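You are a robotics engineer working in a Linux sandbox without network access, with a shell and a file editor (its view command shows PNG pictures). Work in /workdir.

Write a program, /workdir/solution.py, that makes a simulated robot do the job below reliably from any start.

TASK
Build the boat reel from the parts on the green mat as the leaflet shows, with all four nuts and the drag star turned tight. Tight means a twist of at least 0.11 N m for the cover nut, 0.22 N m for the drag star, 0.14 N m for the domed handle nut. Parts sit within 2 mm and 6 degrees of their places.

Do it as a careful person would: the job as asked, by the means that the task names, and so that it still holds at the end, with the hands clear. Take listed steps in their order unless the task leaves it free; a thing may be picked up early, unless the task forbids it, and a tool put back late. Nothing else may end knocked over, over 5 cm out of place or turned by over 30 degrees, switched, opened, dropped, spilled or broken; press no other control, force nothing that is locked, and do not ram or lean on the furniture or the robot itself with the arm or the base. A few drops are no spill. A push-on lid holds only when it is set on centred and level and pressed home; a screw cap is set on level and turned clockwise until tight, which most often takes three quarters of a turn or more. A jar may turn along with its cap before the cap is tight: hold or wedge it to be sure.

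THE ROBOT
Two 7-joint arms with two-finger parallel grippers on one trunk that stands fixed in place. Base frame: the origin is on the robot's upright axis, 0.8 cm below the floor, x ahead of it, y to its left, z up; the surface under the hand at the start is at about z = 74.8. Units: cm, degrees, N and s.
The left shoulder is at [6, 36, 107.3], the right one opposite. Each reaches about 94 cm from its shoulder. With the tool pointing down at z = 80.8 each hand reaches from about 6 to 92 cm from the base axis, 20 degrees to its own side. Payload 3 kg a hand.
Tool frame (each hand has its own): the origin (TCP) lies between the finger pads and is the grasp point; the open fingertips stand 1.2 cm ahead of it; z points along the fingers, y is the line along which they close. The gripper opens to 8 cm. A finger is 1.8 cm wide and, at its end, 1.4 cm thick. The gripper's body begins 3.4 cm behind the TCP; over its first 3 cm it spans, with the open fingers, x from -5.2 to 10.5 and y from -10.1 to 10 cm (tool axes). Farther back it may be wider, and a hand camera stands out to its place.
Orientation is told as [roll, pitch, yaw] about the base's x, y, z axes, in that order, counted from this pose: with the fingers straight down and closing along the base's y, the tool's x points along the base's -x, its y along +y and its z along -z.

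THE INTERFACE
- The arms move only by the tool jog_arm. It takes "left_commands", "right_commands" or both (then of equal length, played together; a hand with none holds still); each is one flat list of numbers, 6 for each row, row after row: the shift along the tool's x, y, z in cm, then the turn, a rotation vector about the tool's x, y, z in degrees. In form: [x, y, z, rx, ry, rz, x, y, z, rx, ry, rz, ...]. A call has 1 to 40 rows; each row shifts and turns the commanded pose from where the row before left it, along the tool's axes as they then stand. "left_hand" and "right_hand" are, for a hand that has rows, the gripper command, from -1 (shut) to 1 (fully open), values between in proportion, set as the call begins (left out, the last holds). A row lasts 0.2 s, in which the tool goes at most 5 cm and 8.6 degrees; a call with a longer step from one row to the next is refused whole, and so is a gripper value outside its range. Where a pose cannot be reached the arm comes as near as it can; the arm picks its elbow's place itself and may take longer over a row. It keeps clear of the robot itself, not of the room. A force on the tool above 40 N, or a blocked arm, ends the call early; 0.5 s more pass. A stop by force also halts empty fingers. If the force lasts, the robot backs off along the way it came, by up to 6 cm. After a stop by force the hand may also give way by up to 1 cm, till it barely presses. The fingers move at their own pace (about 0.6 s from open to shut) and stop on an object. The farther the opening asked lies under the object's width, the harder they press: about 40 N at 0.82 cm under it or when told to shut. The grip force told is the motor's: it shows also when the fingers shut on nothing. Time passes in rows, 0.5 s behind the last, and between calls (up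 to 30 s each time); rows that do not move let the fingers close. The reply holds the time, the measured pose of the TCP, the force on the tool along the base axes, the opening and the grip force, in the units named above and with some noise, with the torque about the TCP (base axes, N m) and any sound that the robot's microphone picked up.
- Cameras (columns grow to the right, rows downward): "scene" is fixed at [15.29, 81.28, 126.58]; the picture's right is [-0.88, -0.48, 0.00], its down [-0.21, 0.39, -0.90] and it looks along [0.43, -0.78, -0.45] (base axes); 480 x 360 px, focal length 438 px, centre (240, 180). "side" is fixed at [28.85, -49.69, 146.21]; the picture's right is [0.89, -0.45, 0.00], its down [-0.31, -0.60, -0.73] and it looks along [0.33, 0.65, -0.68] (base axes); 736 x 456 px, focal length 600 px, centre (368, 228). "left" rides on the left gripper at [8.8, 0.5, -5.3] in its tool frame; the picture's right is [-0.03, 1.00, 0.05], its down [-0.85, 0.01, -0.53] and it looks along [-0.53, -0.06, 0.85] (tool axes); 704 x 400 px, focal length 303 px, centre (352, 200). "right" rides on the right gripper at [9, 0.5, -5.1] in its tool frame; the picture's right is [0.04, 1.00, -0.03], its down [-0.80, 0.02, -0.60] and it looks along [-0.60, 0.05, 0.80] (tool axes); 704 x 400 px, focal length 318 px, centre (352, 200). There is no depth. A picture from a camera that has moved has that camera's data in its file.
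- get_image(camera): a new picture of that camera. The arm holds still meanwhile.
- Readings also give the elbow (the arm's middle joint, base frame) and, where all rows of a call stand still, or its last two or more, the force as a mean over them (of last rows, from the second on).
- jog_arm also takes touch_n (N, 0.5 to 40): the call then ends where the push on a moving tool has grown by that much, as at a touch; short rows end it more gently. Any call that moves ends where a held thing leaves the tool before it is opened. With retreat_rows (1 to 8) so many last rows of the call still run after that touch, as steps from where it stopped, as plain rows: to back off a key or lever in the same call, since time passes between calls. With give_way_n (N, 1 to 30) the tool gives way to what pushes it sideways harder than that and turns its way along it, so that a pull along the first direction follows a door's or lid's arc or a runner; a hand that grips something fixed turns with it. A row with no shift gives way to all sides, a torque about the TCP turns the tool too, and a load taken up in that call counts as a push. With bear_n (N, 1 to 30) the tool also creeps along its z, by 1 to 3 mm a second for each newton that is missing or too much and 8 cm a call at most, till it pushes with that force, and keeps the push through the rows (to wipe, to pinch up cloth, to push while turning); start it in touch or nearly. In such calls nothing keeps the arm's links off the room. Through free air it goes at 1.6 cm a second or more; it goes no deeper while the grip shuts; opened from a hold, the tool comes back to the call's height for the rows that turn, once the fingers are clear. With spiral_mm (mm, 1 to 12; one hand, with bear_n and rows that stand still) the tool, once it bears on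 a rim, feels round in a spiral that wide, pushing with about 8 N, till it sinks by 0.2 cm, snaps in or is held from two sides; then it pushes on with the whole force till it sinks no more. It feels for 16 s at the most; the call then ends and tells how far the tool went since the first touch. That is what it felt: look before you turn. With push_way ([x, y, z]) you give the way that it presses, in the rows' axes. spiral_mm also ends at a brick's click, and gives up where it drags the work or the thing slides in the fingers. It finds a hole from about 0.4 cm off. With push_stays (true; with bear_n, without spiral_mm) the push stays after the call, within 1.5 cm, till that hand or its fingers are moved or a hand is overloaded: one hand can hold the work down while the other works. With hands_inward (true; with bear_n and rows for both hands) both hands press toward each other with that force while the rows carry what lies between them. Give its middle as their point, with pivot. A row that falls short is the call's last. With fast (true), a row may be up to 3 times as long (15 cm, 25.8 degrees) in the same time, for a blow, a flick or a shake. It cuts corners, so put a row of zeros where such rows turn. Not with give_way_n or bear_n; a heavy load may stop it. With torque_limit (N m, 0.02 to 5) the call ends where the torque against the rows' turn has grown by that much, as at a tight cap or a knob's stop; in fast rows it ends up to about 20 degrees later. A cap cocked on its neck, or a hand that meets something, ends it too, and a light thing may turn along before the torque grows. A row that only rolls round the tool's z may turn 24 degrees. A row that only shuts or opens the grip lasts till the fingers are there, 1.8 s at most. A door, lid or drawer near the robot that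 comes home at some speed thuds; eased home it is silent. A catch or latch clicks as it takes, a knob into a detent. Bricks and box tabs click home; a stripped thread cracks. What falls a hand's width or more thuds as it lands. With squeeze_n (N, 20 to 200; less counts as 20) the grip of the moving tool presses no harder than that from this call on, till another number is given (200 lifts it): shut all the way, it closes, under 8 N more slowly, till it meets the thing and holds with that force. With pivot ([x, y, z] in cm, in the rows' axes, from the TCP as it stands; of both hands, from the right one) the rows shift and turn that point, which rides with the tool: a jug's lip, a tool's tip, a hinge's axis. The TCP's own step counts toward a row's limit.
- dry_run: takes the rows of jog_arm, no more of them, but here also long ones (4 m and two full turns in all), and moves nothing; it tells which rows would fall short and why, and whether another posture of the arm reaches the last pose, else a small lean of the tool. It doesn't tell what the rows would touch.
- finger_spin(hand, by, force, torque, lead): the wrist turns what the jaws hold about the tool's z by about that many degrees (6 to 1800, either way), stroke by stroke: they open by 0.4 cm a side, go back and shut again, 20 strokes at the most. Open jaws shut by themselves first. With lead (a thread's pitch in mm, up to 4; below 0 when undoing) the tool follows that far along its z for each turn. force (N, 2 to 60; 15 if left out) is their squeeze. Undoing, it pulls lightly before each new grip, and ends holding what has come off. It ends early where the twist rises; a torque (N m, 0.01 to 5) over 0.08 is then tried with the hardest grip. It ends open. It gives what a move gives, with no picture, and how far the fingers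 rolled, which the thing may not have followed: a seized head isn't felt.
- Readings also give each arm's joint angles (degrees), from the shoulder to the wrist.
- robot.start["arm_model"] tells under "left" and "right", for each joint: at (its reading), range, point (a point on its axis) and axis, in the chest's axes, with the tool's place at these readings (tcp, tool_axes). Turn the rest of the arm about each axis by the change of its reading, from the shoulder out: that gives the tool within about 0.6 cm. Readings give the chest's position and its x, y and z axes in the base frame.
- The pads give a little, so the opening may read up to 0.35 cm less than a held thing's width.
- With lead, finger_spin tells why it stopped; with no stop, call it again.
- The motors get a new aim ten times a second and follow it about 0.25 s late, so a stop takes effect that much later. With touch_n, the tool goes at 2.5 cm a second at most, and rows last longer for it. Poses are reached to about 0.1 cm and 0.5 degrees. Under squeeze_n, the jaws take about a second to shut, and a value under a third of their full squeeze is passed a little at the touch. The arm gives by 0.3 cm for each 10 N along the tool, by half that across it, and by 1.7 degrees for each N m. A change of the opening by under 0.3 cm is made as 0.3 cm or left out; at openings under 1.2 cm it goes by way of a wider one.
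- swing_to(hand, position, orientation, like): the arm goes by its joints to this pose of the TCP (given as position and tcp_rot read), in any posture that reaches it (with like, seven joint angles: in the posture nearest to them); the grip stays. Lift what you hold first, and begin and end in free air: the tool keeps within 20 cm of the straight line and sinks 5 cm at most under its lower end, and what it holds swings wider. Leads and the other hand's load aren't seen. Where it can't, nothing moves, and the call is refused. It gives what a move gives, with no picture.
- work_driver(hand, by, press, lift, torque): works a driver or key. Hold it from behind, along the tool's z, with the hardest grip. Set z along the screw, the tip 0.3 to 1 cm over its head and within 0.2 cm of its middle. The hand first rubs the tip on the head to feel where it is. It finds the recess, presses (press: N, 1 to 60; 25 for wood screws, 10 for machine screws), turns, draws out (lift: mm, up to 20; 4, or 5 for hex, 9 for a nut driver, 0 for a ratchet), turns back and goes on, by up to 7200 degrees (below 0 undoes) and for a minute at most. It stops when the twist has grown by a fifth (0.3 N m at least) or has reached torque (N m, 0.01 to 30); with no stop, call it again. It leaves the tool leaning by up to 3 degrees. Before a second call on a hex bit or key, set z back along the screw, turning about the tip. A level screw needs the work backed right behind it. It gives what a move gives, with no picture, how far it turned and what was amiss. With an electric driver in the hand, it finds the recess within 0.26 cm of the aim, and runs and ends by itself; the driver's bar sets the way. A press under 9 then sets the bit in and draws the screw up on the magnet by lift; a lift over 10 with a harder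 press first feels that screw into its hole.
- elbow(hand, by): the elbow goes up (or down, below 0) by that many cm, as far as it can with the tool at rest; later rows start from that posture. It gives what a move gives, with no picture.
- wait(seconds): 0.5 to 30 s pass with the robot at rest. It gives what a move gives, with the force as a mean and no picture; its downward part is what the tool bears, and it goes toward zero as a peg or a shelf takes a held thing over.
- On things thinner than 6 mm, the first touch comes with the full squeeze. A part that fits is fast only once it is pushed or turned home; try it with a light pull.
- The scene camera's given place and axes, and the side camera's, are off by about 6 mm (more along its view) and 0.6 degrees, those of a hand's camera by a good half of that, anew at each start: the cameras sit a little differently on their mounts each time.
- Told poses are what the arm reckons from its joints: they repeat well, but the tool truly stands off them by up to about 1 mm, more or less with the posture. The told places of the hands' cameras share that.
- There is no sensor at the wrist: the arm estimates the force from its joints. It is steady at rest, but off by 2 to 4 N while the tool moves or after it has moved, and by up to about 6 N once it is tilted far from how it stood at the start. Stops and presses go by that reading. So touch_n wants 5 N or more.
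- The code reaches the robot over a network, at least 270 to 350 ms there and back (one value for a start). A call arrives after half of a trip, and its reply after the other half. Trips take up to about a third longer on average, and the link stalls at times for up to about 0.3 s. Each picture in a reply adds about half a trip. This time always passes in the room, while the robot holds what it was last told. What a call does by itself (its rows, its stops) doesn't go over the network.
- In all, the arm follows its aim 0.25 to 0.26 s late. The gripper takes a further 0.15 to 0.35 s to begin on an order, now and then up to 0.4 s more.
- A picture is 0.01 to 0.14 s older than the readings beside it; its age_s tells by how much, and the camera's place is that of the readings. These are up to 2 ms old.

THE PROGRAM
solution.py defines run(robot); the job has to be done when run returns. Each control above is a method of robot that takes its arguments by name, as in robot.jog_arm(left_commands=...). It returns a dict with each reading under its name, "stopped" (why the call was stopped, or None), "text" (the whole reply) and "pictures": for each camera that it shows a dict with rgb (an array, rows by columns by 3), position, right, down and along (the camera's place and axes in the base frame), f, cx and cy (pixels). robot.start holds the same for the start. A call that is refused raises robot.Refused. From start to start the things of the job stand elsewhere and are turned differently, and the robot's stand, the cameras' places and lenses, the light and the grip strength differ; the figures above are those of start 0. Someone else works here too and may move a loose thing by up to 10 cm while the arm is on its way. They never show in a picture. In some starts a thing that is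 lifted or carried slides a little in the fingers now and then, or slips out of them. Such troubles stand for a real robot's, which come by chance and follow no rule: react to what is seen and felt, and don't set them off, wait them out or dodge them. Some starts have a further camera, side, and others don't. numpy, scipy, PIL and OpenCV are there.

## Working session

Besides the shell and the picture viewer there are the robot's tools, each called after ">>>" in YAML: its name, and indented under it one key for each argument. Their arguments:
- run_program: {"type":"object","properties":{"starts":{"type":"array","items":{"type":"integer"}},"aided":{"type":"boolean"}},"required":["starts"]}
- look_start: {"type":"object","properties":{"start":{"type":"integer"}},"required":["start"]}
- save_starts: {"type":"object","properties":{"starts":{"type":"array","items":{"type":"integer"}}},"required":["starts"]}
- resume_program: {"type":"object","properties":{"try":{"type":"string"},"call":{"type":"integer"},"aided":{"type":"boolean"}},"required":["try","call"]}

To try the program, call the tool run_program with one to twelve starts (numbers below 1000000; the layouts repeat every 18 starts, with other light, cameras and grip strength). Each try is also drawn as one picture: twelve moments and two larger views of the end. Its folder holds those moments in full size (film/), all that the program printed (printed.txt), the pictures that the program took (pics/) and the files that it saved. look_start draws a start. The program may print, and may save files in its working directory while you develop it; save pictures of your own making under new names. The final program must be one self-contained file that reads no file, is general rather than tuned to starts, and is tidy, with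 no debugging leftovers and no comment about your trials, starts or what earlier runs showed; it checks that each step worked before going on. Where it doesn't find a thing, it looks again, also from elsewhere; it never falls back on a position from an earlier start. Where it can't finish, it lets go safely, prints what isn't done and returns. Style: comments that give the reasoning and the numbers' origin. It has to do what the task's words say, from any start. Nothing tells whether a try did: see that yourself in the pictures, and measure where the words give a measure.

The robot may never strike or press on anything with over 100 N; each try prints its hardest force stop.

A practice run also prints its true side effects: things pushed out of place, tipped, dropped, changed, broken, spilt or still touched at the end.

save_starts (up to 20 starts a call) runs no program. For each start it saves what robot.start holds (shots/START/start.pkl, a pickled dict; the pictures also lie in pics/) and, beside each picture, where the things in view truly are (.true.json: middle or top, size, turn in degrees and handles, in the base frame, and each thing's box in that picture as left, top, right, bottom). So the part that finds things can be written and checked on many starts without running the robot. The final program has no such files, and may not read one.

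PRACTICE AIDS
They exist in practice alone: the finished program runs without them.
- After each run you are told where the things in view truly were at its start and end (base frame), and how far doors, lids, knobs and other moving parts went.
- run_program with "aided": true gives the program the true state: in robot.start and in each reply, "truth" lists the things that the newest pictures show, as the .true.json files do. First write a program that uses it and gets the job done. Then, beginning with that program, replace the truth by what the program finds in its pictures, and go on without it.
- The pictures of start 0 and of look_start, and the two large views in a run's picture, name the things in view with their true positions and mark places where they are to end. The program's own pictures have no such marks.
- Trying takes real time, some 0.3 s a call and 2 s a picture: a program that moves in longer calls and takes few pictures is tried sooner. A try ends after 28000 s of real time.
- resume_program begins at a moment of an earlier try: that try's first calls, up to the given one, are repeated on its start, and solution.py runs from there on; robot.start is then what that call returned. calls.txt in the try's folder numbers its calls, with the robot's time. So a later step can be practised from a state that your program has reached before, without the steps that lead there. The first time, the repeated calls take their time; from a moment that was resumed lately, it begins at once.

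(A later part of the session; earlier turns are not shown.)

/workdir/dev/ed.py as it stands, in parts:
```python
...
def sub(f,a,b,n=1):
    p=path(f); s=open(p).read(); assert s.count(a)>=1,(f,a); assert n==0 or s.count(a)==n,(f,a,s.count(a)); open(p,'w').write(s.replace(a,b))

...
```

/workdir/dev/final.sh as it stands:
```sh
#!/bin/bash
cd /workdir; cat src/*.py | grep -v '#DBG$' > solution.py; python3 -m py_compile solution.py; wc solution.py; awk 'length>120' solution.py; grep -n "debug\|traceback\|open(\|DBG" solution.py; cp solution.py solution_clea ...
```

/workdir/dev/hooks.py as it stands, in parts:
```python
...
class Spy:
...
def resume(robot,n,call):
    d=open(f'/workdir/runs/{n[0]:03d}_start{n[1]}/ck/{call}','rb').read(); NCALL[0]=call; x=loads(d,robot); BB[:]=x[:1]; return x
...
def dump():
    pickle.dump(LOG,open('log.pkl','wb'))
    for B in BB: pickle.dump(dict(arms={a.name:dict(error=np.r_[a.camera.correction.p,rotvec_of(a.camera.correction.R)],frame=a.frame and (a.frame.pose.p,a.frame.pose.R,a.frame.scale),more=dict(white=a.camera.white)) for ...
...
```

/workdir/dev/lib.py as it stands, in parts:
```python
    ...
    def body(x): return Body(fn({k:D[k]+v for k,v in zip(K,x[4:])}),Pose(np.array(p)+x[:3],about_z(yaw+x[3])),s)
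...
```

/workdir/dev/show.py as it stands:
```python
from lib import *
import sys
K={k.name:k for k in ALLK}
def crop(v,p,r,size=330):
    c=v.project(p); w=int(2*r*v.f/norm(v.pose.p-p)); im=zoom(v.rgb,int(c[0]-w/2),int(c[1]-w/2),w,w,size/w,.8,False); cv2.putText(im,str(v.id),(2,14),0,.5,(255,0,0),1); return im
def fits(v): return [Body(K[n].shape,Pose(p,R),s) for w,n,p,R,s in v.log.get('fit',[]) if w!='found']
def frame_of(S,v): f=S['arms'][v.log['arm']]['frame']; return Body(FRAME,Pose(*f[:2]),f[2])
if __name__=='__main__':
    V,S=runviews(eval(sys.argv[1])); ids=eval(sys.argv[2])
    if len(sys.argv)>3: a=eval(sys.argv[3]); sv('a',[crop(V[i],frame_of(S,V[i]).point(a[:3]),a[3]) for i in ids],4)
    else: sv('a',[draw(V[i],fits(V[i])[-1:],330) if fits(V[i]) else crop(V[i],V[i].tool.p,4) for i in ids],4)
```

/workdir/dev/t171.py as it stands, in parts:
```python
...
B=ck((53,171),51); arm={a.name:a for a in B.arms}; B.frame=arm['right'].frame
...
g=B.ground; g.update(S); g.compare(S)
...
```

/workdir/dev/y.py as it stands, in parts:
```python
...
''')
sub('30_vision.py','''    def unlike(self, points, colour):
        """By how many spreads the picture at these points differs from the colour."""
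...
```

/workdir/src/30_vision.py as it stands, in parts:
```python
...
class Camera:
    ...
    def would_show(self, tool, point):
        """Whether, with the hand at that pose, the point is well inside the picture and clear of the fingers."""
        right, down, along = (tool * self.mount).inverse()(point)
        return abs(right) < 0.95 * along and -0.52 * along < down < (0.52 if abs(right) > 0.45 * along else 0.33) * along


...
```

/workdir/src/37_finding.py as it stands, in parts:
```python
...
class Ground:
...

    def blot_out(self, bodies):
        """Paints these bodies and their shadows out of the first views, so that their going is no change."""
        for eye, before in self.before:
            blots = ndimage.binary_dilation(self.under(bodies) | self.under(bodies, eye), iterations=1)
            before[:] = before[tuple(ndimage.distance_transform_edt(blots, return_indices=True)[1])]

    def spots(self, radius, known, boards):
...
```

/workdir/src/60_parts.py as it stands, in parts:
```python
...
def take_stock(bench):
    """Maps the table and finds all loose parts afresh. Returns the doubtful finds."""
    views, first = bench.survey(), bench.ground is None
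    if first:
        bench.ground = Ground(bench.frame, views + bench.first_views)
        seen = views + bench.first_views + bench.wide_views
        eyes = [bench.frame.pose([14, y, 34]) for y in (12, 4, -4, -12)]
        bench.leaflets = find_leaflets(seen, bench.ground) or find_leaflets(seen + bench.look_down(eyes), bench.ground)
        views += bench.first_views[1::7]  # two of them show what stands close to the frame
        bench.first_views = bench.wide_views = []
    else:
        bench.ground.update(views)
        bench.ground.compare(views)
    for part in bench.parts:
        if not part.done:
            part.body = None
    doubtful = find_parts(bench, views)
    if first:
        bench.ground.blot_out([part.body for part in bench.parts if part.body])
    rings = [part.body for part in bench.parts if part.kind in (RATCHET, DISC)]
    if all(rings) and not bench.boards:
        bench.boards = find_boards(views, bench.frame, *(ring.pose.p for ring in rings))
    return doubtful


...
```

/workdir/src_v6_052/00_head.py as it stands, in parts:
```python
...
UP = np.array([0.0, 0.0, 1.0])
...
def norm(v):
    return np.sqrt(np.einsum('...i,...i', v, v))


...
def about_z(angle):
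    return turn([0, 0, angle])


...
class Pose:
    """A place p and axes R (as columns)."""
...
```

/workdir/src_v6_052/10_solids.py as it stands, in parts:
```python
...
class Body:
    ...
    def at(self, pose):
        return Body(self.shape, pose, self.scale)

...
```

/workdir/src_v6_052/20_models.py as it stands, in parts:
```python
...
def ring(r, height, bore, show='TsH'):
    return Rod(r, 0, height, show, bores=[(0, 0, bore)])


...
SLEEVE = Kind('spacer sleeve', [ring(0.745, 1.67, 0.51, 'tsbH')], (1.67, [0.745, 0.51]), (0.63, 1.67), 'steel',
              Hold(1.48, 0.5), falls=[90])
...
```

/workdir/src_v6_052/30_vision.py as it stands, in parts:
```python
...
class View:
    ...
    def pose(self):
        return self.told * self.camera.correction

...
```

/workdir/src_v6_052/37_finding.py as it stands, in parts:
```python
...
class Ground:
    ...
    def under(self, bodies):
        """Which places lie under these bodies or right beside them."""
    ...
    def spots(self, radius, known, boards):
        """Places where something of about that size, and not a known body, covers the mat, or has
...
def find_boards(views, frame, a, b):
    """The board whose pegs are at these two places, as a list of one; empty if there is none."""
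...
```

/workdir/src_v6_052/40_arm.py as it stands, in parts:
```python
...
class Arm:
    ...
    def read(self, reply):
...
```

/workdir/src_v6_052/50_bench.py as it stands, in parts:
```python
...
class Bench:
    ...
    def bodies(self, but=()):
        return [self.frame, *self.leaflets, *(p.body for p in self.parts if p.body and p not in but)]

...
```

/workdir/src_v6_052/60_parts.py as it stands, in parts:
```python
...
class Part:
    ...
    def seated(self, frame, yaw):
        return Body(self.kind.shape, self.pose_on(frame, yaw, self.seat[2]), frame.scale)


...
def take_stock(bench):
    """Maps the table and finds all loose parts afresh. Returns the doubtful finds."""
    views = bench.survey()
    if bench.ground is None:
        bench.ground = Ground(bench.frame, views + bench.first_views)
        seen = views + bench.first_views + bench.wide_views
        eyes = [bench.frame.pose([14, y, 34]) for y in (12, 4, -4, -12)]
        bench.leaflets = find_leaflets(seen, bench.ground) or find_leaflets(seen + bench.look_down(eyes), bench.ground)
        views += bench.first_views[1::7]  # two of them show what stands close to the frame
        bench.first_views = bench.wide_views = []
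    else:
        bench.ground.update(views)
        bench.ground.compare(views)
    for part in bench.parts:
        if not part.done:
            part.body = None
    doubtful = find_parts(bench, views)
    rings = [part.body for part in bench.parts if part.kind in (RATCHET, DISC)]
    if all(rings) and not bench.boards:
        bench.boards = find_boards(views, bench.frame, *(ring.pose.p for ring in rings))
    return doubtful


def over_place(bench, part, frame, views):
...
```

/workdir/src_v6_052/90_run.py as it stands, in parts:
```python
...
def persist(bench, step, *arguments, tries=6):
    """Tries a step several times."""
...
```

View /workdir/runs/056_start177/film.png

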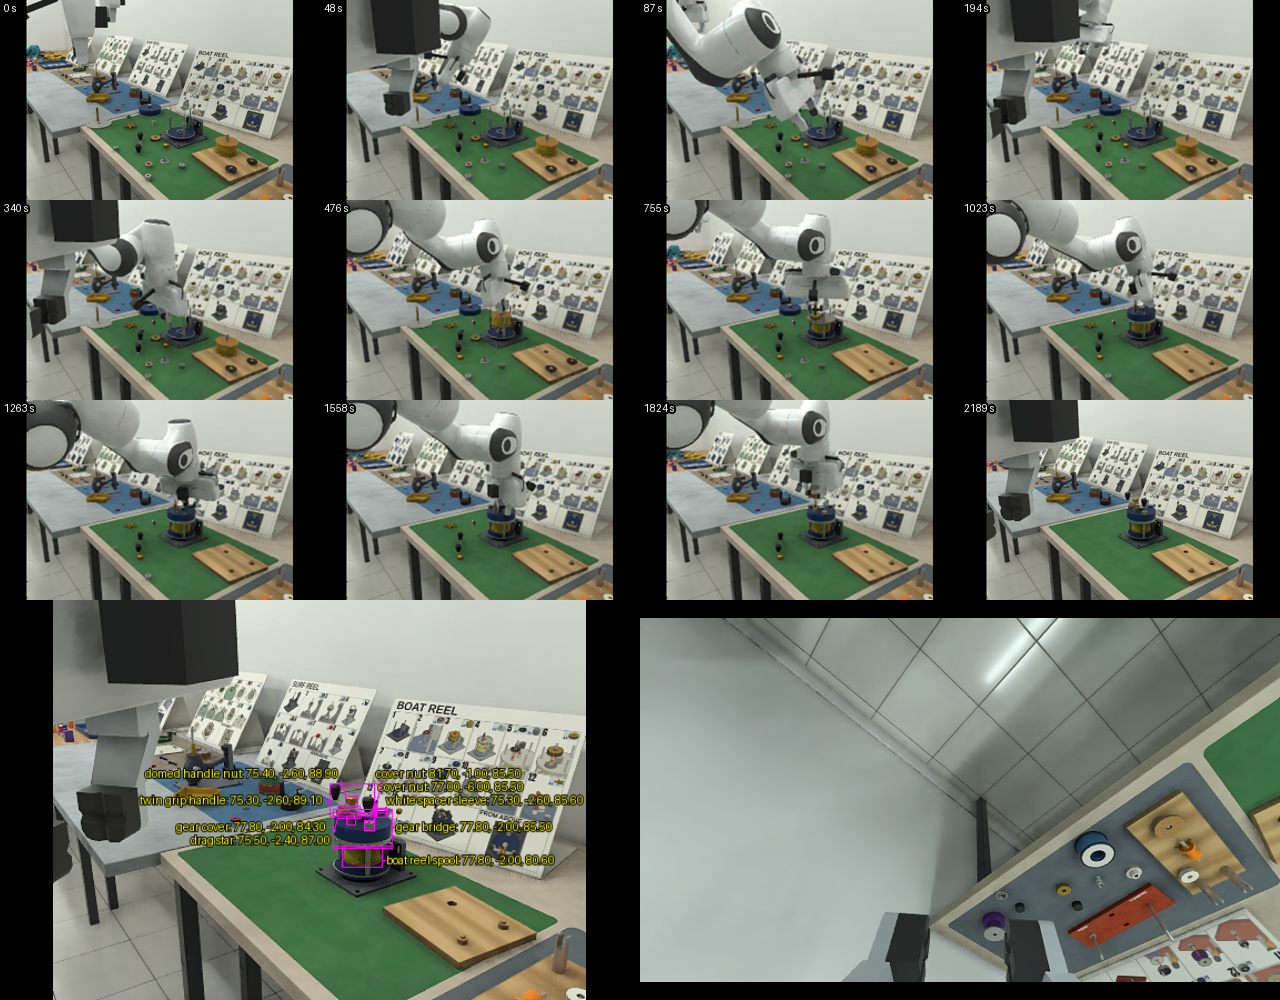

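```bash
cd /workdir; cat dev/t171.py dev/x_look.py dev/hooks.py dev/res.py dev/r.sh dev/b.sh dev/ed.py; sed -n 1,55p src/37_finding.py; sed -n 60,125p src/60_parts.py
```

```text
from ck import *
import json,re
B=ck((53,171),51); arm={a.name:a for a in B.arms}; B.frame=arm['right'].frame
B.ground.blot_out([p.body for p in B.parts if p.body])
for p in B.parts[:12]: p.done=True; p.body=p.seated(B.frame,0)
B.fallen={SLEEVE}; part=B.parts[12]; part.body=None
h=B.parts[14]; h.body=h.body.at(Pose([59.2,4.6,B.level],about_z(100)))
def pv(n):
    (f,)=glob.glob(f'/workdir/runs/052_start171/pics/{n}_*.json'); c=json.load(open(f)); c['rgb']=cv2.imread(f[:-4]+'png')[...,::-1].copy()
    v=View(c,arm[re.findall(r'_(left|right)',f)[0]].camera,2.2); v.id=n; return v
P=np.array([79.7,-20.4,73.8])
S=[pv(n) for n in (723,725,727,730,732,736,738,740)]
g=B.ground; g.update(S); g.compare(S)
if __name__=='__main__':
    print('level',B.level,'beyond',g.beyond(P),'changed',g.has_changed(P),sample(g.changed,((P+grid(1,.25))[:,:2]-g.corner)/g.CELL).mean(),[l.gap(P[None]) for l in B.leaflets],[l.local(P) for l in B.leaflets])
    print(g.spots(SLEEVE.radius,B.bodies(),B.boards)[:10])
    for ids in (744,746,748),(715,723,732):
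        V=[pv(n) for n in ids]; spot=np.array([*P[:2],B.level])
        print(ids,[v.id for v in nearest_views(V,spot+grid(1,1,[1]),B.bodies(),4)])
        F=tilted_finds(SLEEVE,spot,V,B.frame,B.bodies())
        for s,b in F: print('%.2f'%s,b.middle,round(b.pose.tilt),round(evidence(SLEEVE,b,V,B.bodies())),is_new(B,part,b.middle),['%.2f'%side_match(b,v,[]) for v in V])
        if ids[0]==744 and F: I=[draw(v,[F[-1][1]],400) for v in V]
    x,y=((P[:2]-g.corner)/g.CELL).astype(int)
    I.append(cv2.resize(np.dstack([(g.changed[y-100:y+100,x-100:x+100]*255).astype('u1')]*3),(400,400),interpolation=0)); sv('a',I,4)
def rebuilt(robot):
    B=resume(robot,(49,167),191)[0]; NCALL[0]=535
    for a in B.arms: a.read(robot.start); a.aim=a.pose
    for p in B.parts[:10]: p.done=True; p.body=p.seated(B.frame,0)
    B.fallen={NUT,HANDLE,BRIDGE}; B.move=None
    return B
def run(robot):
    robot=Spy(robot); B=rebuilt(robot)
    try:
        persist(B,take_stock,tries=2)
        for p in B.parts[10:]: print(p.kind.name,p.body and (p.body.middle,round(p.body.pose.tilt)))
        for part in B.parts[10:12]: persist(B,mount,part,tries=3); print('done',part.kind.name,NCALL[0])
    except Failed as e: print('GAVE UP',e)
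    finally: dump()

# ======== development hooks ========
import ctypes,resource
cv2.setNumThreads(1); LIBC=ctypes.CDLL('libc.so.6')
import pickle,time,os,sys,traceback,io,zlib,glob
np.set_printoptions(suppress=True,precision=2,linewidth=200)
LOG=[]; TRUTH={}; NCALL=[0]; VERBOSE=[False]; TAG=['']; CK={}; T0=time.time(); BB=[]
STD=('stops so far','time_s','left_','right_','chest','left joints','right joints','taken')
def extra(r): return [l for l in r['text'].split('\n') if not l.startswith(STD)]
class Spy:
    def __init__(s,robot): s._r=robot; s._a=None; s.start=robot.start; s.Refused=robot.Refused; s.note(robot.start)
    def note(s,r):
        if r.get('truth'):
            TRUTH['now']=r['truth']
    def __getattr__(s,n):
        def f(**k):
            NCALL[0]+=1
            r=getattr(s._r,n)(**k); s.note(r); s.last=r
            a=k.get('hand') or (getattr(s,'_a',None) if n=='wait' else 'left' if 'left_commands' in k else 'right' if 'right_commands' in k else None)
            s._a=a or s._a
            if a and n not in ('dry_run','elbow'):
                o={x:y for x,y in k.items() if 'commands' not in x and x!='hand'}
                say(f'  [{NCALL[0]}]',n if n!='jog_arm' else '',a[0],{x:(round(y,2) if isinstance(y,float) else y) for x,y in o.items()} or '',r[a+'_position'],r[a+'_tcp_rot'],'F',r[a+'_force'],'T',r[a+'_ft_torque'],'w',r[a+'_gripper_width'],r[a+'_grip_force'],' | '.join(extra(r)).replace("the force on the tool changed by as much as was asked; the commanded pose now lies on the row's line, as far along as the tool got",'TOUCH'))
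            return r
        return f
def say(*a):
    with open('dbg.txt','a') as f: print(*a,file=f)
    if VERBOSE[0]: print(*a)
def look(self):
    p=dict(self.picture()); v=View(p,self.camera,self.opening); v.id=len(LOG)
    by=[f.name for f in traceback.extract_stack()[-4:-1]]
    p.update(arm=self.name,p=v.tool.p,R=v.tool.R,w=self.opening,tag='survey' if 'survey' in by else by[-1]+' '+TAG[0],call=NCALL[0],truth=TRUTH.get('now'),by=by)
    os.makedirs('views',exist_ok=True); cv2.imwrite('views/%d.png'%v.id,p['rgb']); p['rgb']=None; LOG.append(p); LIBC.malloc_trim(0)
    return v
Arm.look=look
TNAME={'bearing':'bearing','spool':'spool','bridge':'gear bridge','ratchet wheel':'ratchet','pinion':'pinion gear','drive gear':'brass drive gear','drag disc':'carbon','pressure plate':'pressure','gear cover':'gear cover','cover nut':'cover nut','spacer sleeve':'sleeve','drag star':'drag star','handle':'twin grip','handle nut':'domed'}
def true(k,p):
    T=[t for t in TRUTH.get('now',[]) if TNAME[k.name] in t['name']]
    return min(T,key=lambda t:norm(t['centre']-p)) if T else None
def vs(k,b,R=np.eye(3)):
    t=true(k,b.pose.p)
    return '' if not t else 'err %s t%d'%((np.r_[b.middle[:2],b.skin[:,2].min()]+(k is STAR)*.24*heading(t['yaw'])-(*t['centre'][:2],t['foot_top_z'][0]))@R,t['tilt'])
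def named():
    N={}
    for n,v in list(globals().items()):
        if isinstance(v,(type,Kind,Shape)) and getattr(v,'__module__',None)==Kind.__module__: N[n]=v
        if isinstance(v,Kind): N[n+'.shape']=v.shape; N[n+'.fallen']=v.fallen; N.update({f'{n}.{i}':h for i,h in enumerate(v.holds)})
    return N
def dumps(x):
    ids={id(v):n for n,v in named().items()}
    class P(pickle.Pickler):
        def persistent_id(s,o): return 'robot' if isinstance(o,Spy) else 'none' if isinstance(o,View) else ids.get(id(o))
    f=io.BytesIO(); P(f).dump(x); return zlib.compress(f.getvalue(),1)
def loads(d,robot):
    N=dict(named(),robot=robot,none=None)
    class U(pickle.Unpickler):
        def persistent_load(s,n): return N[n]
    return U(io.BytesIO(zlib.decompress(d))).load()
def resume(robot,n,call):
    d=open(f'/workdir/runs/{n[0]:03d}_start{n[1]}/ck/{call}','rb').read(); NCALL[0]=call; x=loads(d,robot); BB[:]=x[:1]; return x
def debug(w,*a):
    if w in('found','sighted'):
        k,sc,b=a; say(' ',w,len(LOG)-1,k.name,'%.2f'%sc,b.pose.p,'t%.0f'%b.pose.tilt,vs(k,b)); LOG[-1].setdefault('fit',[]).append((w,k.name,b.pose.p,b.pose.R,b.scale))
    elif w=='gripped':
        k,arm,v,b,g=a; say('  gripped',v.id,k.name,'%.2f'%match(b,[v]),'w %.2f'%(arm.opening-g.width),'load',arm.load.pose.p-g.pose.inverse().p,vs(k,b,v.tool.R)); LOG[-1].setdefault('fit',[]).append((w,k.name,b.pose.p,b.pose.R,b.scale))
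    elif w=='held':
        k,arm,v,h,b,o=a; m0,m1=match(h,[v],o),match(b,[v],o)
        say(*(('  SLID',v.id,k.name,'%.2f %.2f'%(m0,m1),(b.pose.p-h.pose.p)@v.tool.R,(rotvec_of(b.pose.R@h.pose.R.T)@v.tool.R).round(1),'old',vs(k,h,v.tool.R),'new',vs(k,b,v.tool.R)) if b is not h else ('  held',v.id,k.name,'%.2f'%m0,vs(k,h,v.tool.R)))); LOG[-1].setdefault('fit',[]).append((w,k.name,b.pose.p,b.pose.R,b.scale))
    elif w=='frame':
        f,g=a; say('  frame',f.pose.p-g.pose.p,'%.2f'%(f.pose.yaw-g.pose.yaw))
    elif w=='felt':
        p,arm,f,o,r=a; say('  felt',p.kind.name,o,f.local((arm.pose*arm.load.pose).p)-(*p.seat[:2],0),'to %.2f'%r,'w %.2f'%arm.opening)
    elif w=='placed':
        p,V,f=a; k=p.kind; b=f[2]; say('  placed',V[0].id,k.name,'%.2f rise %.2f lean %.1f'%(*f[:2],b.pose.tilt),vs(k,b))
        for v in V: LOG[v.id].setdefault('fit',[]).append((w,k.name,b.pose.p,b.pose.R,b.scale))
    elif w=='checkpoint':
        B,name,*more=a; BB[:]=[B]; os.makedirs('ck',exist_ok=True); open('ck/%d'%NCALL[0],'wb').write(dumps((B,*more))); dump(); say('CHECKPOINT',name,NCALL[0],'%ds cpu %ds %dMB'%(time.time()-T0,time.process_time(),resource.getrusage(0).ru_maxrss/1024))
    elif w=='move':
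        p,m=a; TAG[0]=p.kind.name; say('MOVE',p.kind.name,m and (m.arm.name,'cost %.1f tilt %d rake %.1f yaw %d stroke %d'%(m.cost,m.grip.tilt,m.grip.rake,m.yaw,m.stroke)))
    else: say(w,*a)
def dump():
    pickle.dump(LOG,open('log.pkl','wb'))
    for B in BB: pickle.dump(dict(arms={a.name:dict(error=np.r_[a.camera.correction.p,rotvec_of(a.camera.correction.R)],frame=a.frame and (a.frame.pose.p,a.frame.pose.R,a.frame.scale),more=dict(white=a.camera.white)) for a in B.arms},truth=B.robot.start.get('truth')),open('state.pkl','wb'))
_d0=debug
def debug(w,*a):
    if w=='candidates':
        F=sorted([f for f in a[1] if f[1]],key=lambda f:-f[0])[:5]; say('  cand',a[0].name,*['%.2f %s t%d lo%.1f;'%(s,b.middle[:2].round(1),b.pose.tilt,b.skin[:,2].min()-BB[0].level) for s,b in F])
    elif w=='lies':
        say('  lies',a[0].name,[v.id for v in a[1]],*['%d %.2f t%d lo%.1f;'%(e,s,b.pose.tilt,b.skin[:,2].min()-BB[0].level) for e,s,b in a[2]],a[2] and vs(a[0],max(a[2],key=lambda f:f[0])[2]))
    else: _d0(w,*a)
def run(robot):
    robot=Spy(robot); B=resume(robot,*RES)[0]; i=[p.done for p in B.parts].index(False)
    for p in B.parts:
        if not hasattr(p,'searches'): p.searches=0; p.inspected=None
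    for p in B.parts: p.margin=0.12
    try:
        for part in B.parts[i:i+COUNT]: persist(B,mount,part); print('done',part.kind.name,NCALL[0])
    except Failed as e: print('GAVE UP',e)
    finally: dump()
_resume=resume
def resume(*a):
    x=_resume(*a); B=x[0]; g=B.ground
    if not hasattr(g,'off_side'): cs=cv2.boxPoints(cv2.minAreaRect(np.argwhere(g.off_mat<=0)[:,::-1].astype(np.int32))); g.off_side=g.outside(np.vstack([cs,cs-80*B.frame.pose.R[:2,0]]))
    if not hasattr(g,"heights"): g.heights=g.green*0; g.measured=[]
    return x
#!/bin/bash
cd /workdir/dev; echo "RES=(($1,$2),$3); COUNT=${4:-1}" > res1.py; ./b.sh res.py res1.py
#!/bin/bash
cd /workdir; cat src/*.py dev/hooks.py "${@/#/dev/}" > solution.py; python3 -m py_compile solution.py; date
def path(f): return f if '/' in f else '/workdir/src/'+f+('' if f.endswith('.py') else '.py')
def sub(f,a,b,n=1):
    p=path(f); s=open(p).read(); assert s.count(a)>=1,(f,a); assert n==0 or s.count(a)==n,(f,a,s.count(a)); open(p,'w').write(s.replace(a,b))

def cut(f,a,b,new):
    p=path(f); s=open(p).read(); i=s.index(a); j=s.index(b,i) if b else len(s); open(p,'w').write(s[:i]+new+s[j:])
# ---------------------------------------------------------------- finding things on the table

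def balance(camera, views, frame):
    """Sets the camera's white from the stand's grey base and the mat round it."""
    base = frame.point([(x, y, 0.52) for x in np.arange(-5, 7, 0.5) for y in (-5.6, 5.6)])
    mat = frame.pose([heading(angle) * r for angle in range(0, 360, 6) for r in (10, 12, 14)])
    camera.white = np.zeros(3)
    grey, green = (np.median(np.vstack([view.tints(view.visible(points, [frame])) for view in views]), axis=0)
                   for points in (base, mat))
    camera.white = np.array([*grey[:2], green[2]])


class Ground:
    """A map of the table: where the bare green mat was seen, how far each place is off the mat, what has
    changed since the first survey, and how high the neighbours' things stand, round the places measured."""
    CELL, HALF = 0.25, 55

    def __init__(self, frame, views):
        self.corner, self.level = frame.pose.p[:2] - self.HALF, frame.pose.p[2]
        self.points = raster([*self.corner, self.level], 2 * self.HALF, self.CELL)
        self.green = np.zeros(self.points.shape[:2], np.float32)
        self.changed, self.heights, self.measured = np.zeros_like(self.green), np.zeros_like(self.green), []
        self.before = [(view.pose.p, self.shades(view)) for view in views]
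        self.update(views)
        mat = np.argwhere((self.room > 0.6) & (norm(self.points - frame.pose.p) < 42))[:, ::-1].astype(np.int32)
        if len(mat) * self.CELL ** 2 < 300:
            raise Failed('the green mat was not found')
        corners = cv2.boxPoints(cv2.minAreaRect(mat))
        self.off_mat = self.outside(corners)
        self.off_side = self.outside(np.vstack([corners, corners - 20 / self.CELL * frame.pose.R[:2, 0]]))

    def outside(self, corners):
        """How far each place lies outside the hull of these cells; below 0 within it."""
        inside = cv2.fillConvexPoly(np.zeros(self.green.shape, np.uint8),
                                    cv2.convexHull(np.rint(corners).astype(np.int32)), 1)
        return ((ndimage.distance_transform_edt(1 - inside) - ndimage.distance_transform_edt(inside))
                * self.CELL).astype(np.float32)

    def update(self, views):
        """Each place gets the share of the views that see it green; those from straight above count most."""
        total, green = np.full_like(self.green, 1e-3), self.green * 1e-3
        for view in views:
            weight = view.shows(self.points) * np.exp(-(norm(self.points[..., :2] - view.pose.p[:2]) / 13) ** 2)
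            total += weight
            green += weight * (view.unlike(self.points, 'mat') < 3)
        self.green = green / total
        self.room = (ndimage.distance_transform_edt(self.green > 0.4) * self.CELL).astype(np.float32)

    def shades(self, view):
        """The logarithm of each place's brightness, where the view shows it."""
        grey = sample(view.smooth, view.project(self.points)).mean(2)
        return np.where(view.shows(self.points), np.log((grey + 15) / 128), np.nan).astype(np.float16)

    def compare(self, views):
        """Notes where the views differ from the first ones that were taken from the same places."""
            Part(HANDLE, SHAFT, 13.4, shaft_tip), Part(CAP, SHAFT, 14.0, shaft_tip, Thread(14.5, 0.08, 0.14))]


def levelled(body):
    """A fitted lean of a few degrees is noise."""
    axis = body.pose.R[:, 2]
    return (body if 10 < body.pose.tilt < 170
            else body.at(Pose(body.pose.p, swing(axis, np.sign(axis[2]) * UP) @ body.pose.R)))


def place_under(bench, body):
    """The place from which the search for a part's pose looks 1.1 cm up: the table, unless it lies on the reel."""
    foot = body.skin[:, 2].min()
    return np.array([*body.middle[:2], bench.level if foot < bench.level + 2.1 else foot - 0.5])


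def floating(bench, body):
    """Up to 0.3 for a fit that rests neither on the table nor on the reel, which makes it less likely."""
    foot, on_reel = body.skin[:, 2].min(), norm(bench.frame.local(body.middle)[:2]) < REEL
    return np.clip(abs(foot - bench.level - on_reel * bench.deck * bench.frame.scale) - 0.25, 0, 0.3)


def is_new(bench, part, point):
    """Whether a thing seen at that point can be the part. What has lain off the mat all along is a neighbour's."""
    return ((bench.ground.beyond(point) < (2 if part.kind in bench.fallen else 9) or bench.ground.has_changed(point))
            and all(body.gap(point[None]) > 0.05 and norm((body.middle - point)[:2]) > 0.7
                    for body in bench.bodies([part])))


def ranked(bench, part, finds):
    """The (likeness, body) that can be the part, the likeliest first: those on the mat, as the neighbours' kits have
    parts that look much the same, and not where it has been looked for in vain."""
    finds = [(score - 0.1 * sum(norm((body.middle - miss)[:2]) < 1.5 for miss in bench.misses), body)
             for score, body in finds if is_new(bench, part, body.middle)]
    return sorted(finds, key=lambda find: 0.02 * np.clip(bench.ground.beyond(find[1].middle), 0, 9) - find[0])


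def find_parts(bench, views, least=0.5):
    """Looks in the views for each part whose place is not known. Returns the doubtful finds of each kind."""
    plans = [Plan(view, bench.level + 1.2, view.pose.p, 22, 0.09) for view in views]

    def missing():
        return {part.kind: part for part in bench.parts[::-1] if part.body is None}

    def standing(kind):
        # The two flat rings come on pegs 2 cm high; a small part may lie on something 1 cm thick.
        feet = [0, 1, 2] if kind in (RATCHET, DISC) else [0, 1] if kind.radius < 3 else [0.1]
        return level_finds(kind, feet + [bench.deck] * (kind in bench.fallen), plans, bench.frame, bench.bodies())

    def accept(finds, least):
        while True:
            best = [(score - 0.02 * np.clip(bench.ground.beyond(body.middle), 0, 9), part, body)
                    for kind, part in missing().items()
                    for score, body in ranked(bench, part, finds.get(kind, [])) if score > least]
            if not best:
                return
            score, part, body = max(best, key=lambda find: find[0])
            debug('found', part.kind, score, body)  #DBG
            part.body = levelled(body)

    accept({kind: standing(kind) for kind in missing() if kind not in bench.fallen}, 0.6)
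    doubtful = {}
    for kind, part in missing().items():  # what is left may be half hidden, lean on something, or have fallen over
        finds = ranked(bench, part, standing(kind))
        spots = [place_under(bench, body) for _, body in finds[:2 if kind.radius > 2 else 4]]
        spots += [spot for spot in bench.ground.spots(kind.radius, bench.bodies(), bench.boards)
```

```bash
cd /workdir/dev; python3 - <<'E'
from ed import *
sub('37_finding','''        """Paints these bodies and their shadows out of the first views, so that their going is no change."""
        for eye, before in self.before:
            blots = ndimage.binary_dilation(self.under(bodies) | self.under(bodies, eye), iterations=1)
            before[:] = before[tuple(ndimage.distance_transform_edt(blots, return_indices=True)[1])]
''','''        """Paints these bodies over in the first views, so that their going is no change. The paint is that of the
        nearest bare table or board: on the mat, its colour tells what covers it."""
        mat = ndimage.binary_dilation(self.green > 0.4, iterations=2)
        for eye, before in self.before:
            blots = ndimage.binary_dilation(self.under(bodies) | self.under(bodies, eye))
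            before[blots] = before[tuple(ndimage.distance_transform_edt(blots | mat, return_indices=True)[1])][blots]
''')
sub('30_vision','''        return abs(right) < 0.95 * along and -0.52 * along < down < (0.52 if abs(right) > 0.45 * along else 0.33) * along
''','''        lowest = 0.52 if abs(right) > 0.45 * along else 0.33  # the fingers stand in the middle of the lower edge
        return abs(right) < 0.95 * along and -0.52 * along < down < lowest * along
''')
E
cat > t171b.py <<'E'
from t171 import *
print(g.spots(SLEEVE.radius,B.bodies(),B.boards)[:10])
cov=((1 - g.green) * np.maximum((g.off_mat < 0) & ~g.under(B.boards), g.changed) * ~g.under(B.bodies()))
a=np.dstack([(cov*255).astype('u1')]*3)
b=np.dstack([np.clip(np.exp(np.nan_to_num(g.before[7][1].astype('f4')))*128,0,255).astype('u1')]*3)
sv('a',[cv2.resize(x,(660,660),interpolation=0) for x in (a,b)],2)
E
head -20 ck.py; python3 t171b.py
```

```text
from show import *
exec(open('/workdir/dev/hooks.py').read())
def say(*a): print(*a)
_d1=debug
def debug(w,*a):
    if w=='found': print('found',a[0].name,'%.2f'%a[1],a[2].middle,'t%d'%a[2].pose.tilt)
    if w=='candidates': _d1(w,*a)
def ck(r,call):
    B=resume(FakeRobot(r[1]%18),r,call)[0]
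    for p in B.parts: p.margin=0.12; p.searches=0
    if not hasattr(B,'fallen'): B.fallen=set(); B.misses=[]; B.ground.changed=B.ground.green*0
    g=B.ground
    if not hasattr(g,"off_side"): cs=cv2.boxPoints(cv2.minAreaRect(np.argwhere(g.off_mat<=0)[:,::-1].astype(np.int32))); g.off_side=g.outside(np.vstack([cs,cs-80*B.frame.pose.R[:2,0]]))
    if not hasattr(g,"heights"): g.heights=g.green*0; g.measured=[]
    return B
import lib; lib.debug=debug
[[ 85.62 -40.84  73.15]
 [ 67.62 -37.34  73.15]
 [ 79.62   4.16  73.15]
 [ 79.12   2.16  73.15]
 [ 79.12 -20.84  73.15]
 [ 59.12  -1.09  73.15]
 [ 70.12 -36.09  73.15]
 [ 46.62  20.41  73.15]
 [ 60.62 -37.84  73.15]
 [ 53.87  19.16  73.15]]
```

View /workdir/v/a.png

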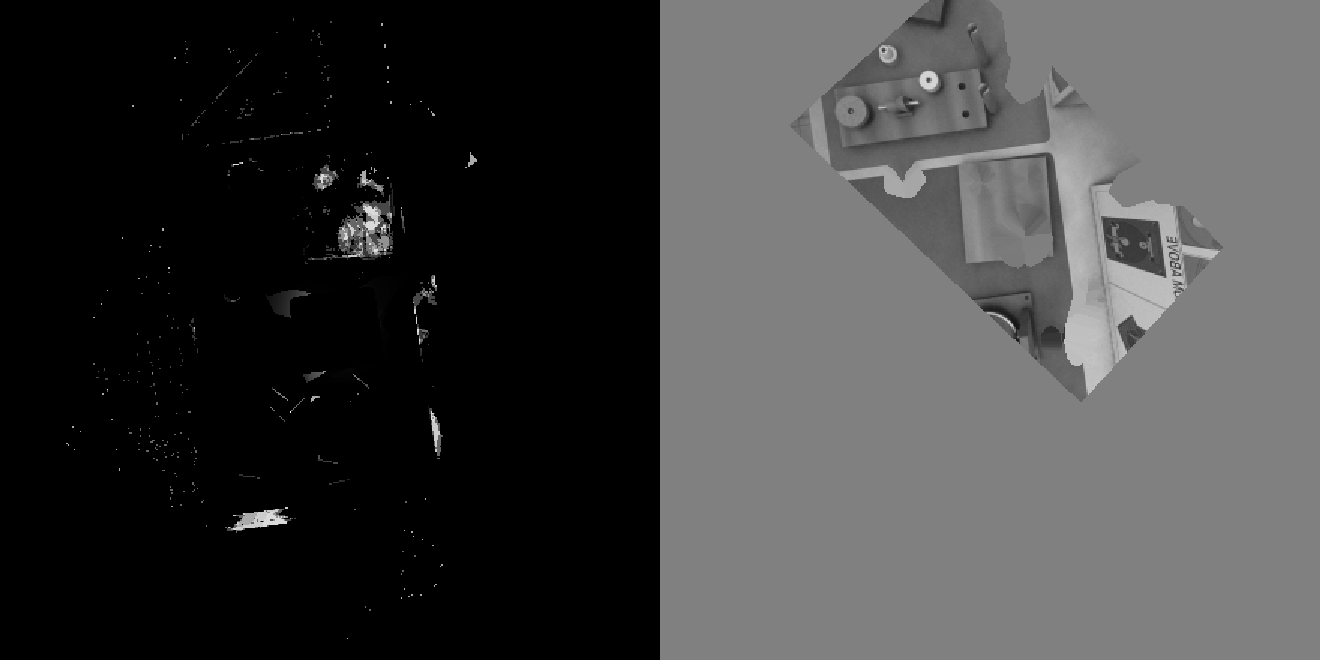

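```bash
cd /workdir/dev; python3 - <<'E'
from ed import *
sub('37_finding','''    def blot_out(self, bodies):''','''    def blot_out(self, bodies, boards):''')
sub('37_finding','''        mat = ndimage.binary_dilation(self.green > 0.4, iterations=2)
''','''        mat = ndimage.binary_dilation((self.off_mat < 0) & ~self.under(boards), iterations=4)
''')
sub('60_parts','''    if first:
        bench.ground.blot_out([part.body for part in bench.parts if part.body])
''','')
sub('60_parts','''        bench.boards = find_boards(views, bench.frame, *(ring.pose.p for ring in rings))
''','''        bench.boards = find_boards(views, bench.frame, *(ring.pose.p for ring in rings))
    if first:
        bench.ground.blot_out([part.body for part in bench.parts if part.body], bench.boards)
''')
sub('60_parts','''        spots += [spot for spot in bench.ground.spots(kind.radius, bench.bodies(), bench.boards)
                  if all(norm(spot - old) > 0.7 for old in spots)][:3 if kind.radius > 2 else 5]
''','''        spots += [spot for spot in bench.ground.spots(kind.radius, bench.bodies(), bench.boards)
                  if all(norm(spot - old) > 0.7 for old in spots)][:(3 if kind.radius > 2 else 5) + 3 * part.searches]
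''')
sub('./t171.py','if p.body])','if p.body],B.boards)')
E
python3 t171b.py
```

```text
[[ 85.62 -40.84  73.15]
 [ 67.62 -37.34  73.15]
 [ 79.62   4.16  73.15]
 [ 79.12   2.16  73.15]
 [ 79.12 -20.84  73.15]
 [ 59.12  -1.09  73.15]
 [ 70.12 -36.09  73.15]
 [ 46.62  20.41  73.15]
 [ 60.62 -37.84  73.15]
 [ 53.87  19.16  73.15]]
```

View /workdir/v/a.png

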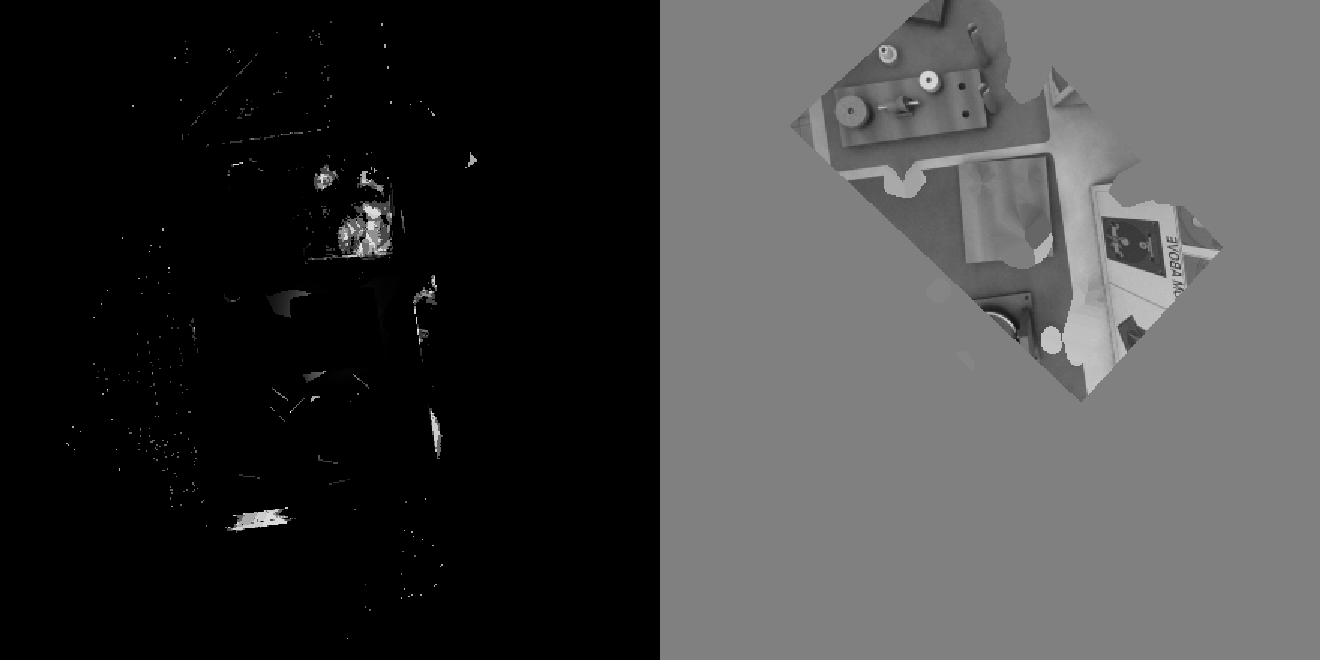

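```bash
cd /workdir/dev; sed -n 648,658p ../runs/052_start171/calls.txt | cut -c1-200; cat > x_171.py <<'E'
def rebuilt(robot):
    B=resume(robot,(53,171),51)[0]; NCALL[0]=653
    arm={a.name:a for a in B.arms}; B.frame=arm['right'].frame; B.active=arm['right']
    B.ground.blot_out([p.body for p in B.parts if p.body],B.boards)
    for a in B.arms: a.read(robot.start); a.aim=a.pose
    for p in B.parts[:12]: p.done=True; p.body=p.seated(B.frame,0)
    s=B.parts[12]; s.last_seen=s.body.pose.p; s.body=None
    h=B.parts[14]; h.body=h.body.at(Pose([59.2,4.6,B.level],about_z(100)))
    B.fallen={SLEEVE}; B.move=None
    return B
def run(robot):
    robot=Spy(robot); B=rebuilt(robot)
    try:
        for part in B.parts[12:13]: persist(B,mount,part,tries=3); print('done',part.kind.name,NCALL[0])
    except Failed as e: print('GAVE UP',e)
    finally: dump()
E
./b.sh x_171.py
```

```text
648 1769.4 s get_image
649 1771.3 s jog_arm
650 1773.2 s jog_arm
651 1774.6 s jog_arm
652 1776.5 s jog_arm
653 1778.2 s jog_arm
654 1782.1 s jog_arm
655 1782.5 s get_image
656 1786.6 s jog_arm
657 1787.0 s get_image
658 1790.9 s jog_arm
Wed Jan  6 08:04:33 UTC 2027
```

>>> resume_program:
  try: "052_start171"
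  call: 653

```text
start 171: the program ran to its end; ended at 2276 s after 178 calls; force stops 0; side effects: none; picture: runs/057_start171/film.png
truly, at the start (base frame, cm): red sealed bearing middle [53.7, -19.4, 73.6], turned -145.0 degrees; boat reel spool middle [67.7, -29.2, 76.7], turned -95.0 degrees; gear bridge middle [50.0, 17.7, 76.6], turned -178.0 degrees; pinion gear middle [50.7, -8.5, 73.8], turned -89.0 degrees; dark ratchet wheel middle [68.2, -37.8, 75.2], turned -109.0 degrees; brass drive gear middle [46.8, 8.7, 73.6], turned -12.0 degrees; carbon drag disc middle [60.9, -37.2, 75.1], turned 90.0 degrees; pressure plate middle [56.9, -6.7, 74.0], turned 153.0 degrees; gear cover middle [73.8, 5.5, 74.9], turned -104.0 degrees; white spacer sleeve middle [72.1, -11.6, 73.9], turned 173.0 degrees; twin grip handle middle [77.0, -15.2, 74.5], turned -75.0 degrees; cover nut middle [45.7, -23.9, 73.7], turned 177.0 degrees; cover nut middle [42.0, -10.2, 73.7], turned 112.0 degrees; cover nut middle [40.9, -13.3, 73.7], turned -52.0 degrees; drag star middle [47.8, -37.6, 73.6], turned 143.0 degrees; domed handle nut middle [45.8, -19.0, 73.8], turned 26.0 degrees
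truly, at the end (base frame, cm): red sealed bearing middle [62.1, -12.4, 75.8], turned -137.0 degrees; boat reel spool middle [62.1, -12.4, 78.9], turned 10.0 degrees; gear bridge middle [62.2, -12.4, 83.8], turned -98.0 degrees; pinion gear middle [62.1, -12.4, 81.5], turned -70.0 degrees; dark ratchet wheel middle [59.7, -12.0, 80.9], turned -73.0 degrees; brass drive gear middle [59.7, -12.0, 81.6], turned -35.0 degrees; carbon drag disc middle [59.7, -12.0, 82.2], turned 140.0 degrees; pressure plate middle [59.8, -12.1, 82.7], turned -121.0 degrees; gear cover middle [62.1, -12.4, 82.5], turned -98.0 degrees; white spacer sleeve middle [59.7, -12.0, 83.9], turned -68.0 degrees; twin grip handle middle [59.2, 4.6, 74.5], turned 100.0 degrees; cover nut middle [61.0, -8.5, 83.7], turned 164.0 degrees; cover nut middle [66.1, -13.0, 83.7], turned -110.0 degrees; cover nut middle [59.9, -15.8, 83.7], turned -106.0 degrees; drag star middle [47.8, -37.6, 73.6], turned 143.0 degrees; domed handle nut middle [45.8, -19.0, 73.8], turned 26.0 degrees
done spacer sleeve 831
```

```bash
cd /workdir; cp dev/solution_052.py solution.py; d=$(ls -d runs/* | tail -1); echo $d; grep -v '^  \[' $d/dbg.txt | cut -c1-260 | head -70
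```

```text
runs/057_start171
CHECKPOINT 12 653 1507s cpu 1s 148MB
  cand spacer sleeve 0.00 [ 58.5 -18.7] t0 lo0.0; -0.10 [ 56.7 -12.3] t0 lo0.0; -0.10 [ 57.  -12.2] t0 lo0.9; -0.10 [ 55.6 -19. ] t0 lo0.0; -0.10 [57.7 -6.1] t0 lo0.0;
  placed 3 spacer sleeve -0.10 rise -0.05 lean 2.4 
  placed 4 spacer sleeve 0.21 rise -0.21 lean 1.8 
  placed 5 spacer sleeve -0.24 rise -0.11 lean 2.6 
  cand spacer sleeve
  found 13 handle 0.81 [59.16  4.6  73.11] t1 
  found 13 drag star 0.72 [ 47.99 -37.64  73.12] t1 
  found 13 handle nut 0.61 [ 45.79 -18.95  73.84] t4 
  cand spacer sleeve 0.55 [ 79.7 -20.3] t89 lo0.1; 0.29 [ 79.8 -20.2] t0 lo-0.1; 0.25 [58.7  6.3] t89 lo0.1; 0.25 [58.7  6.3] t89 lo0.2; 0.20 [ 68.3 -37.8] t89 lo1.2;
  found 13 spacer sleeve 0.46 [ 80.18 -19.65  73.84] t90 
  lies spacer sleeve [14, 15, 16] 5 0.30 t0 lo-0.6; 46 0.47 t89 lo0.0; 5 0.30 t0 lo-0.6; -9 0.16 t89 lo0.4; 16 0.31 t89 lo0.6; 11 0.28 t89 lo0.3; -13 0.10 t89 lo0.1; -7 0.18 t89 lo0.3; 46 0.47 t89 lo0.0; 46 0.47 t89 lo0.0; 
  cand spacer sleeve 0.00 [ 58.4 -18.7] t0 lo0.0; 0.00 [ 59.2 -18.3] t0 lo0.9; -0.10 [57.7 -5.9] t0 lo0.0; -0.10 [ 55.6 -19. ] t0 lo0.0; -0.10 [ 52.7 -12.6] t0 lo-0.0;
  placed 20 spacer sleeve -0.09 rise 0.32 lean 3.6 
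  placed 21 spacer sleeve 0.11 rise -0.21 lean 3.2 
  placed 22 spacer sleeve -0.29 rise -0.11 lean 1.4 
  cand spacer sleeve
  found 30 handle 0.80 [59.16  4.61 73.16] t1 
  found 30 drag star 0.72 [ 47.96 -37.64  73.08] t1 
  found 30 handle nut 0.62 [ 45.94 -19.18  73.75] t1 
  cand spacer sleeve 0.59 [ 79.7 -20.3] t89 lo-0.0; 0.31 [ 79.5 -20.1] t0 lo-0.2; 0.30 [58.6  7.2] t89 lo0.5; 0.29 [58.6  7.4] t89 lo0.5; 0.23 [ 68.3 -37.4] t89 lo1.6;
  lies spacer sleeve [31, 32, 33] 5 0.29 t0 lo-0.2; 56 0.50 t89 lo0.0; 5 0.29 t0 lo-0.2; -10 0.15 t89 lo0.3; 19 0.34 t89 lo0.7; 24 0.38 t89 lo0.5; 0 0.22 t89 lo-0.3; 0 0.22 t89 lo-0.2; 56 0.50 t89 lo0.0; 56 0.50 t89 lo0.0; 
MOVE spacer sleeve ('right', 'cost 43.5 tilt -12 rake 0.0 yaw -133 stroke 0')
  sighted 39 spacer sleeve 0.65 [ 80.11 -19.68  73.88] t90 
  sighted 40 spacer sleeve 0.53 [ 80.21 -19.7   73.78] t90 
  sighted 41 spacer sleeve 0.57 [ 80.16 -19.71  73.82] t90 
  gripped 42 spacer sleeve 0.29 w -0.15 load [ 1.1   0.52 -0.26] 
  held 43 spacer sleeve 0.08 
  cand spacer sleeve 0.70 [ 59.5 -11.9] t0 lo8.8; 0.67 [47.1 -2.8] t89 lo0.0; 0.67 [47.1 -2.8] t89 lo0.0; 0.67 [47.1 -2.8] t89 lo0.0; 0.61 [60.2  1.1] t0 lo0.1;
  found 46 spacer sleeve 0.67 [47.56 -3.42 73.81] t90 
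  lies spacer sleeve [47, 48, 49] 11 0.36 t0 lo-0.1; 109 0.73 t89 lo0.1; 
MOVE spacer sleeve ('right', 'cost 8.9 tilt -23 rake 0.0 yaw -33 stroke 0')
  sighted 50 spacer sleeve 0.73 [46.57 -2.11 73.91] t90 
  sighted 51 spacer sleeve 0.58 [46.54 -2.03 73.8 ] t90 
  sighted 52 spacer sleeve 0.65 [46.55 -2.04 73.82] t90 
  gripped 53 spacer sleeve 0.70 w -0.12 load [-0.08  0.    0.07] 
  held 54 spacer sleeve 0.73 
  cand spacer sleeve 0.88 [53.1  0.9] t0 lo0.1; 0.88 [53.1  0.9] t0 lo0.1; 0.35 [53.   0.8] t89 lo0.2; 0.20 [59.5  2.4] t3 lo0.0; 0.18 [60.   1.6] t89 lo-0.0;
  found 57 spacer sleeve 0.88 [53.11  0.93 73.16] t0 
  lies spacer sleeve [58, 59, 60] 158 0.88 t0 lo0.0; 1 0.28 t89 lo0.1; 
MOVE spacer sleeve ('right', 'cost 5.5 tilt 0 rake 0.0 yaw 177 stroke 0')
  sighted 61 spacer sleeve 0.86 [53.04  0.95 73.2 ] t0 
  sighted 62 spacer sleeve 0.88 [53.08  1.01 73.09] t0 
  sighted 63 spacer sleeve 0.81 [53.06  0.99 73.14] t0 
  gripped 64 spacer sleeve 0.74 w -0.08 load [ 0.   -0.02 -0.03] 
  SLID 65 spacer sleeve 0.14 0.61 [ 0.   -0.    0.18] [0. 0. 0.] old  new 
  held 66 spacer sleeve 0.67 
  frame [-0.02  0.04  0.1 ] -0.10
  felt spacer sleeve 0 [-0.04  0.01 10.47] to 10.50 w 1.31
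  placed 67 spacer sleeve 0.63 rise -0.11 lean 0.5 
```

```bash
cd /workdir; dev/final.sh; ls runs | sed 's/.*start//' | sort -nu | tail -12 | tr '\n' ' '; ls shots | sort -n | tail -5 | tr '\n' ' '; python3 -m pyflakes solution.py 2>&1 | head; free -m | head -2
```

```text
  2604  17032 132062 solution.py
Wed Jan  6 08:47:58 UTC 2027
165 167 169 170 171 172 173 174 175 176 177 185 33 34 35 36 500006 
python3.13: No module named pyflakes
               total        used        free      shared  buff/cache   available
Mem:            3983         308        3714          13         170        3675
```

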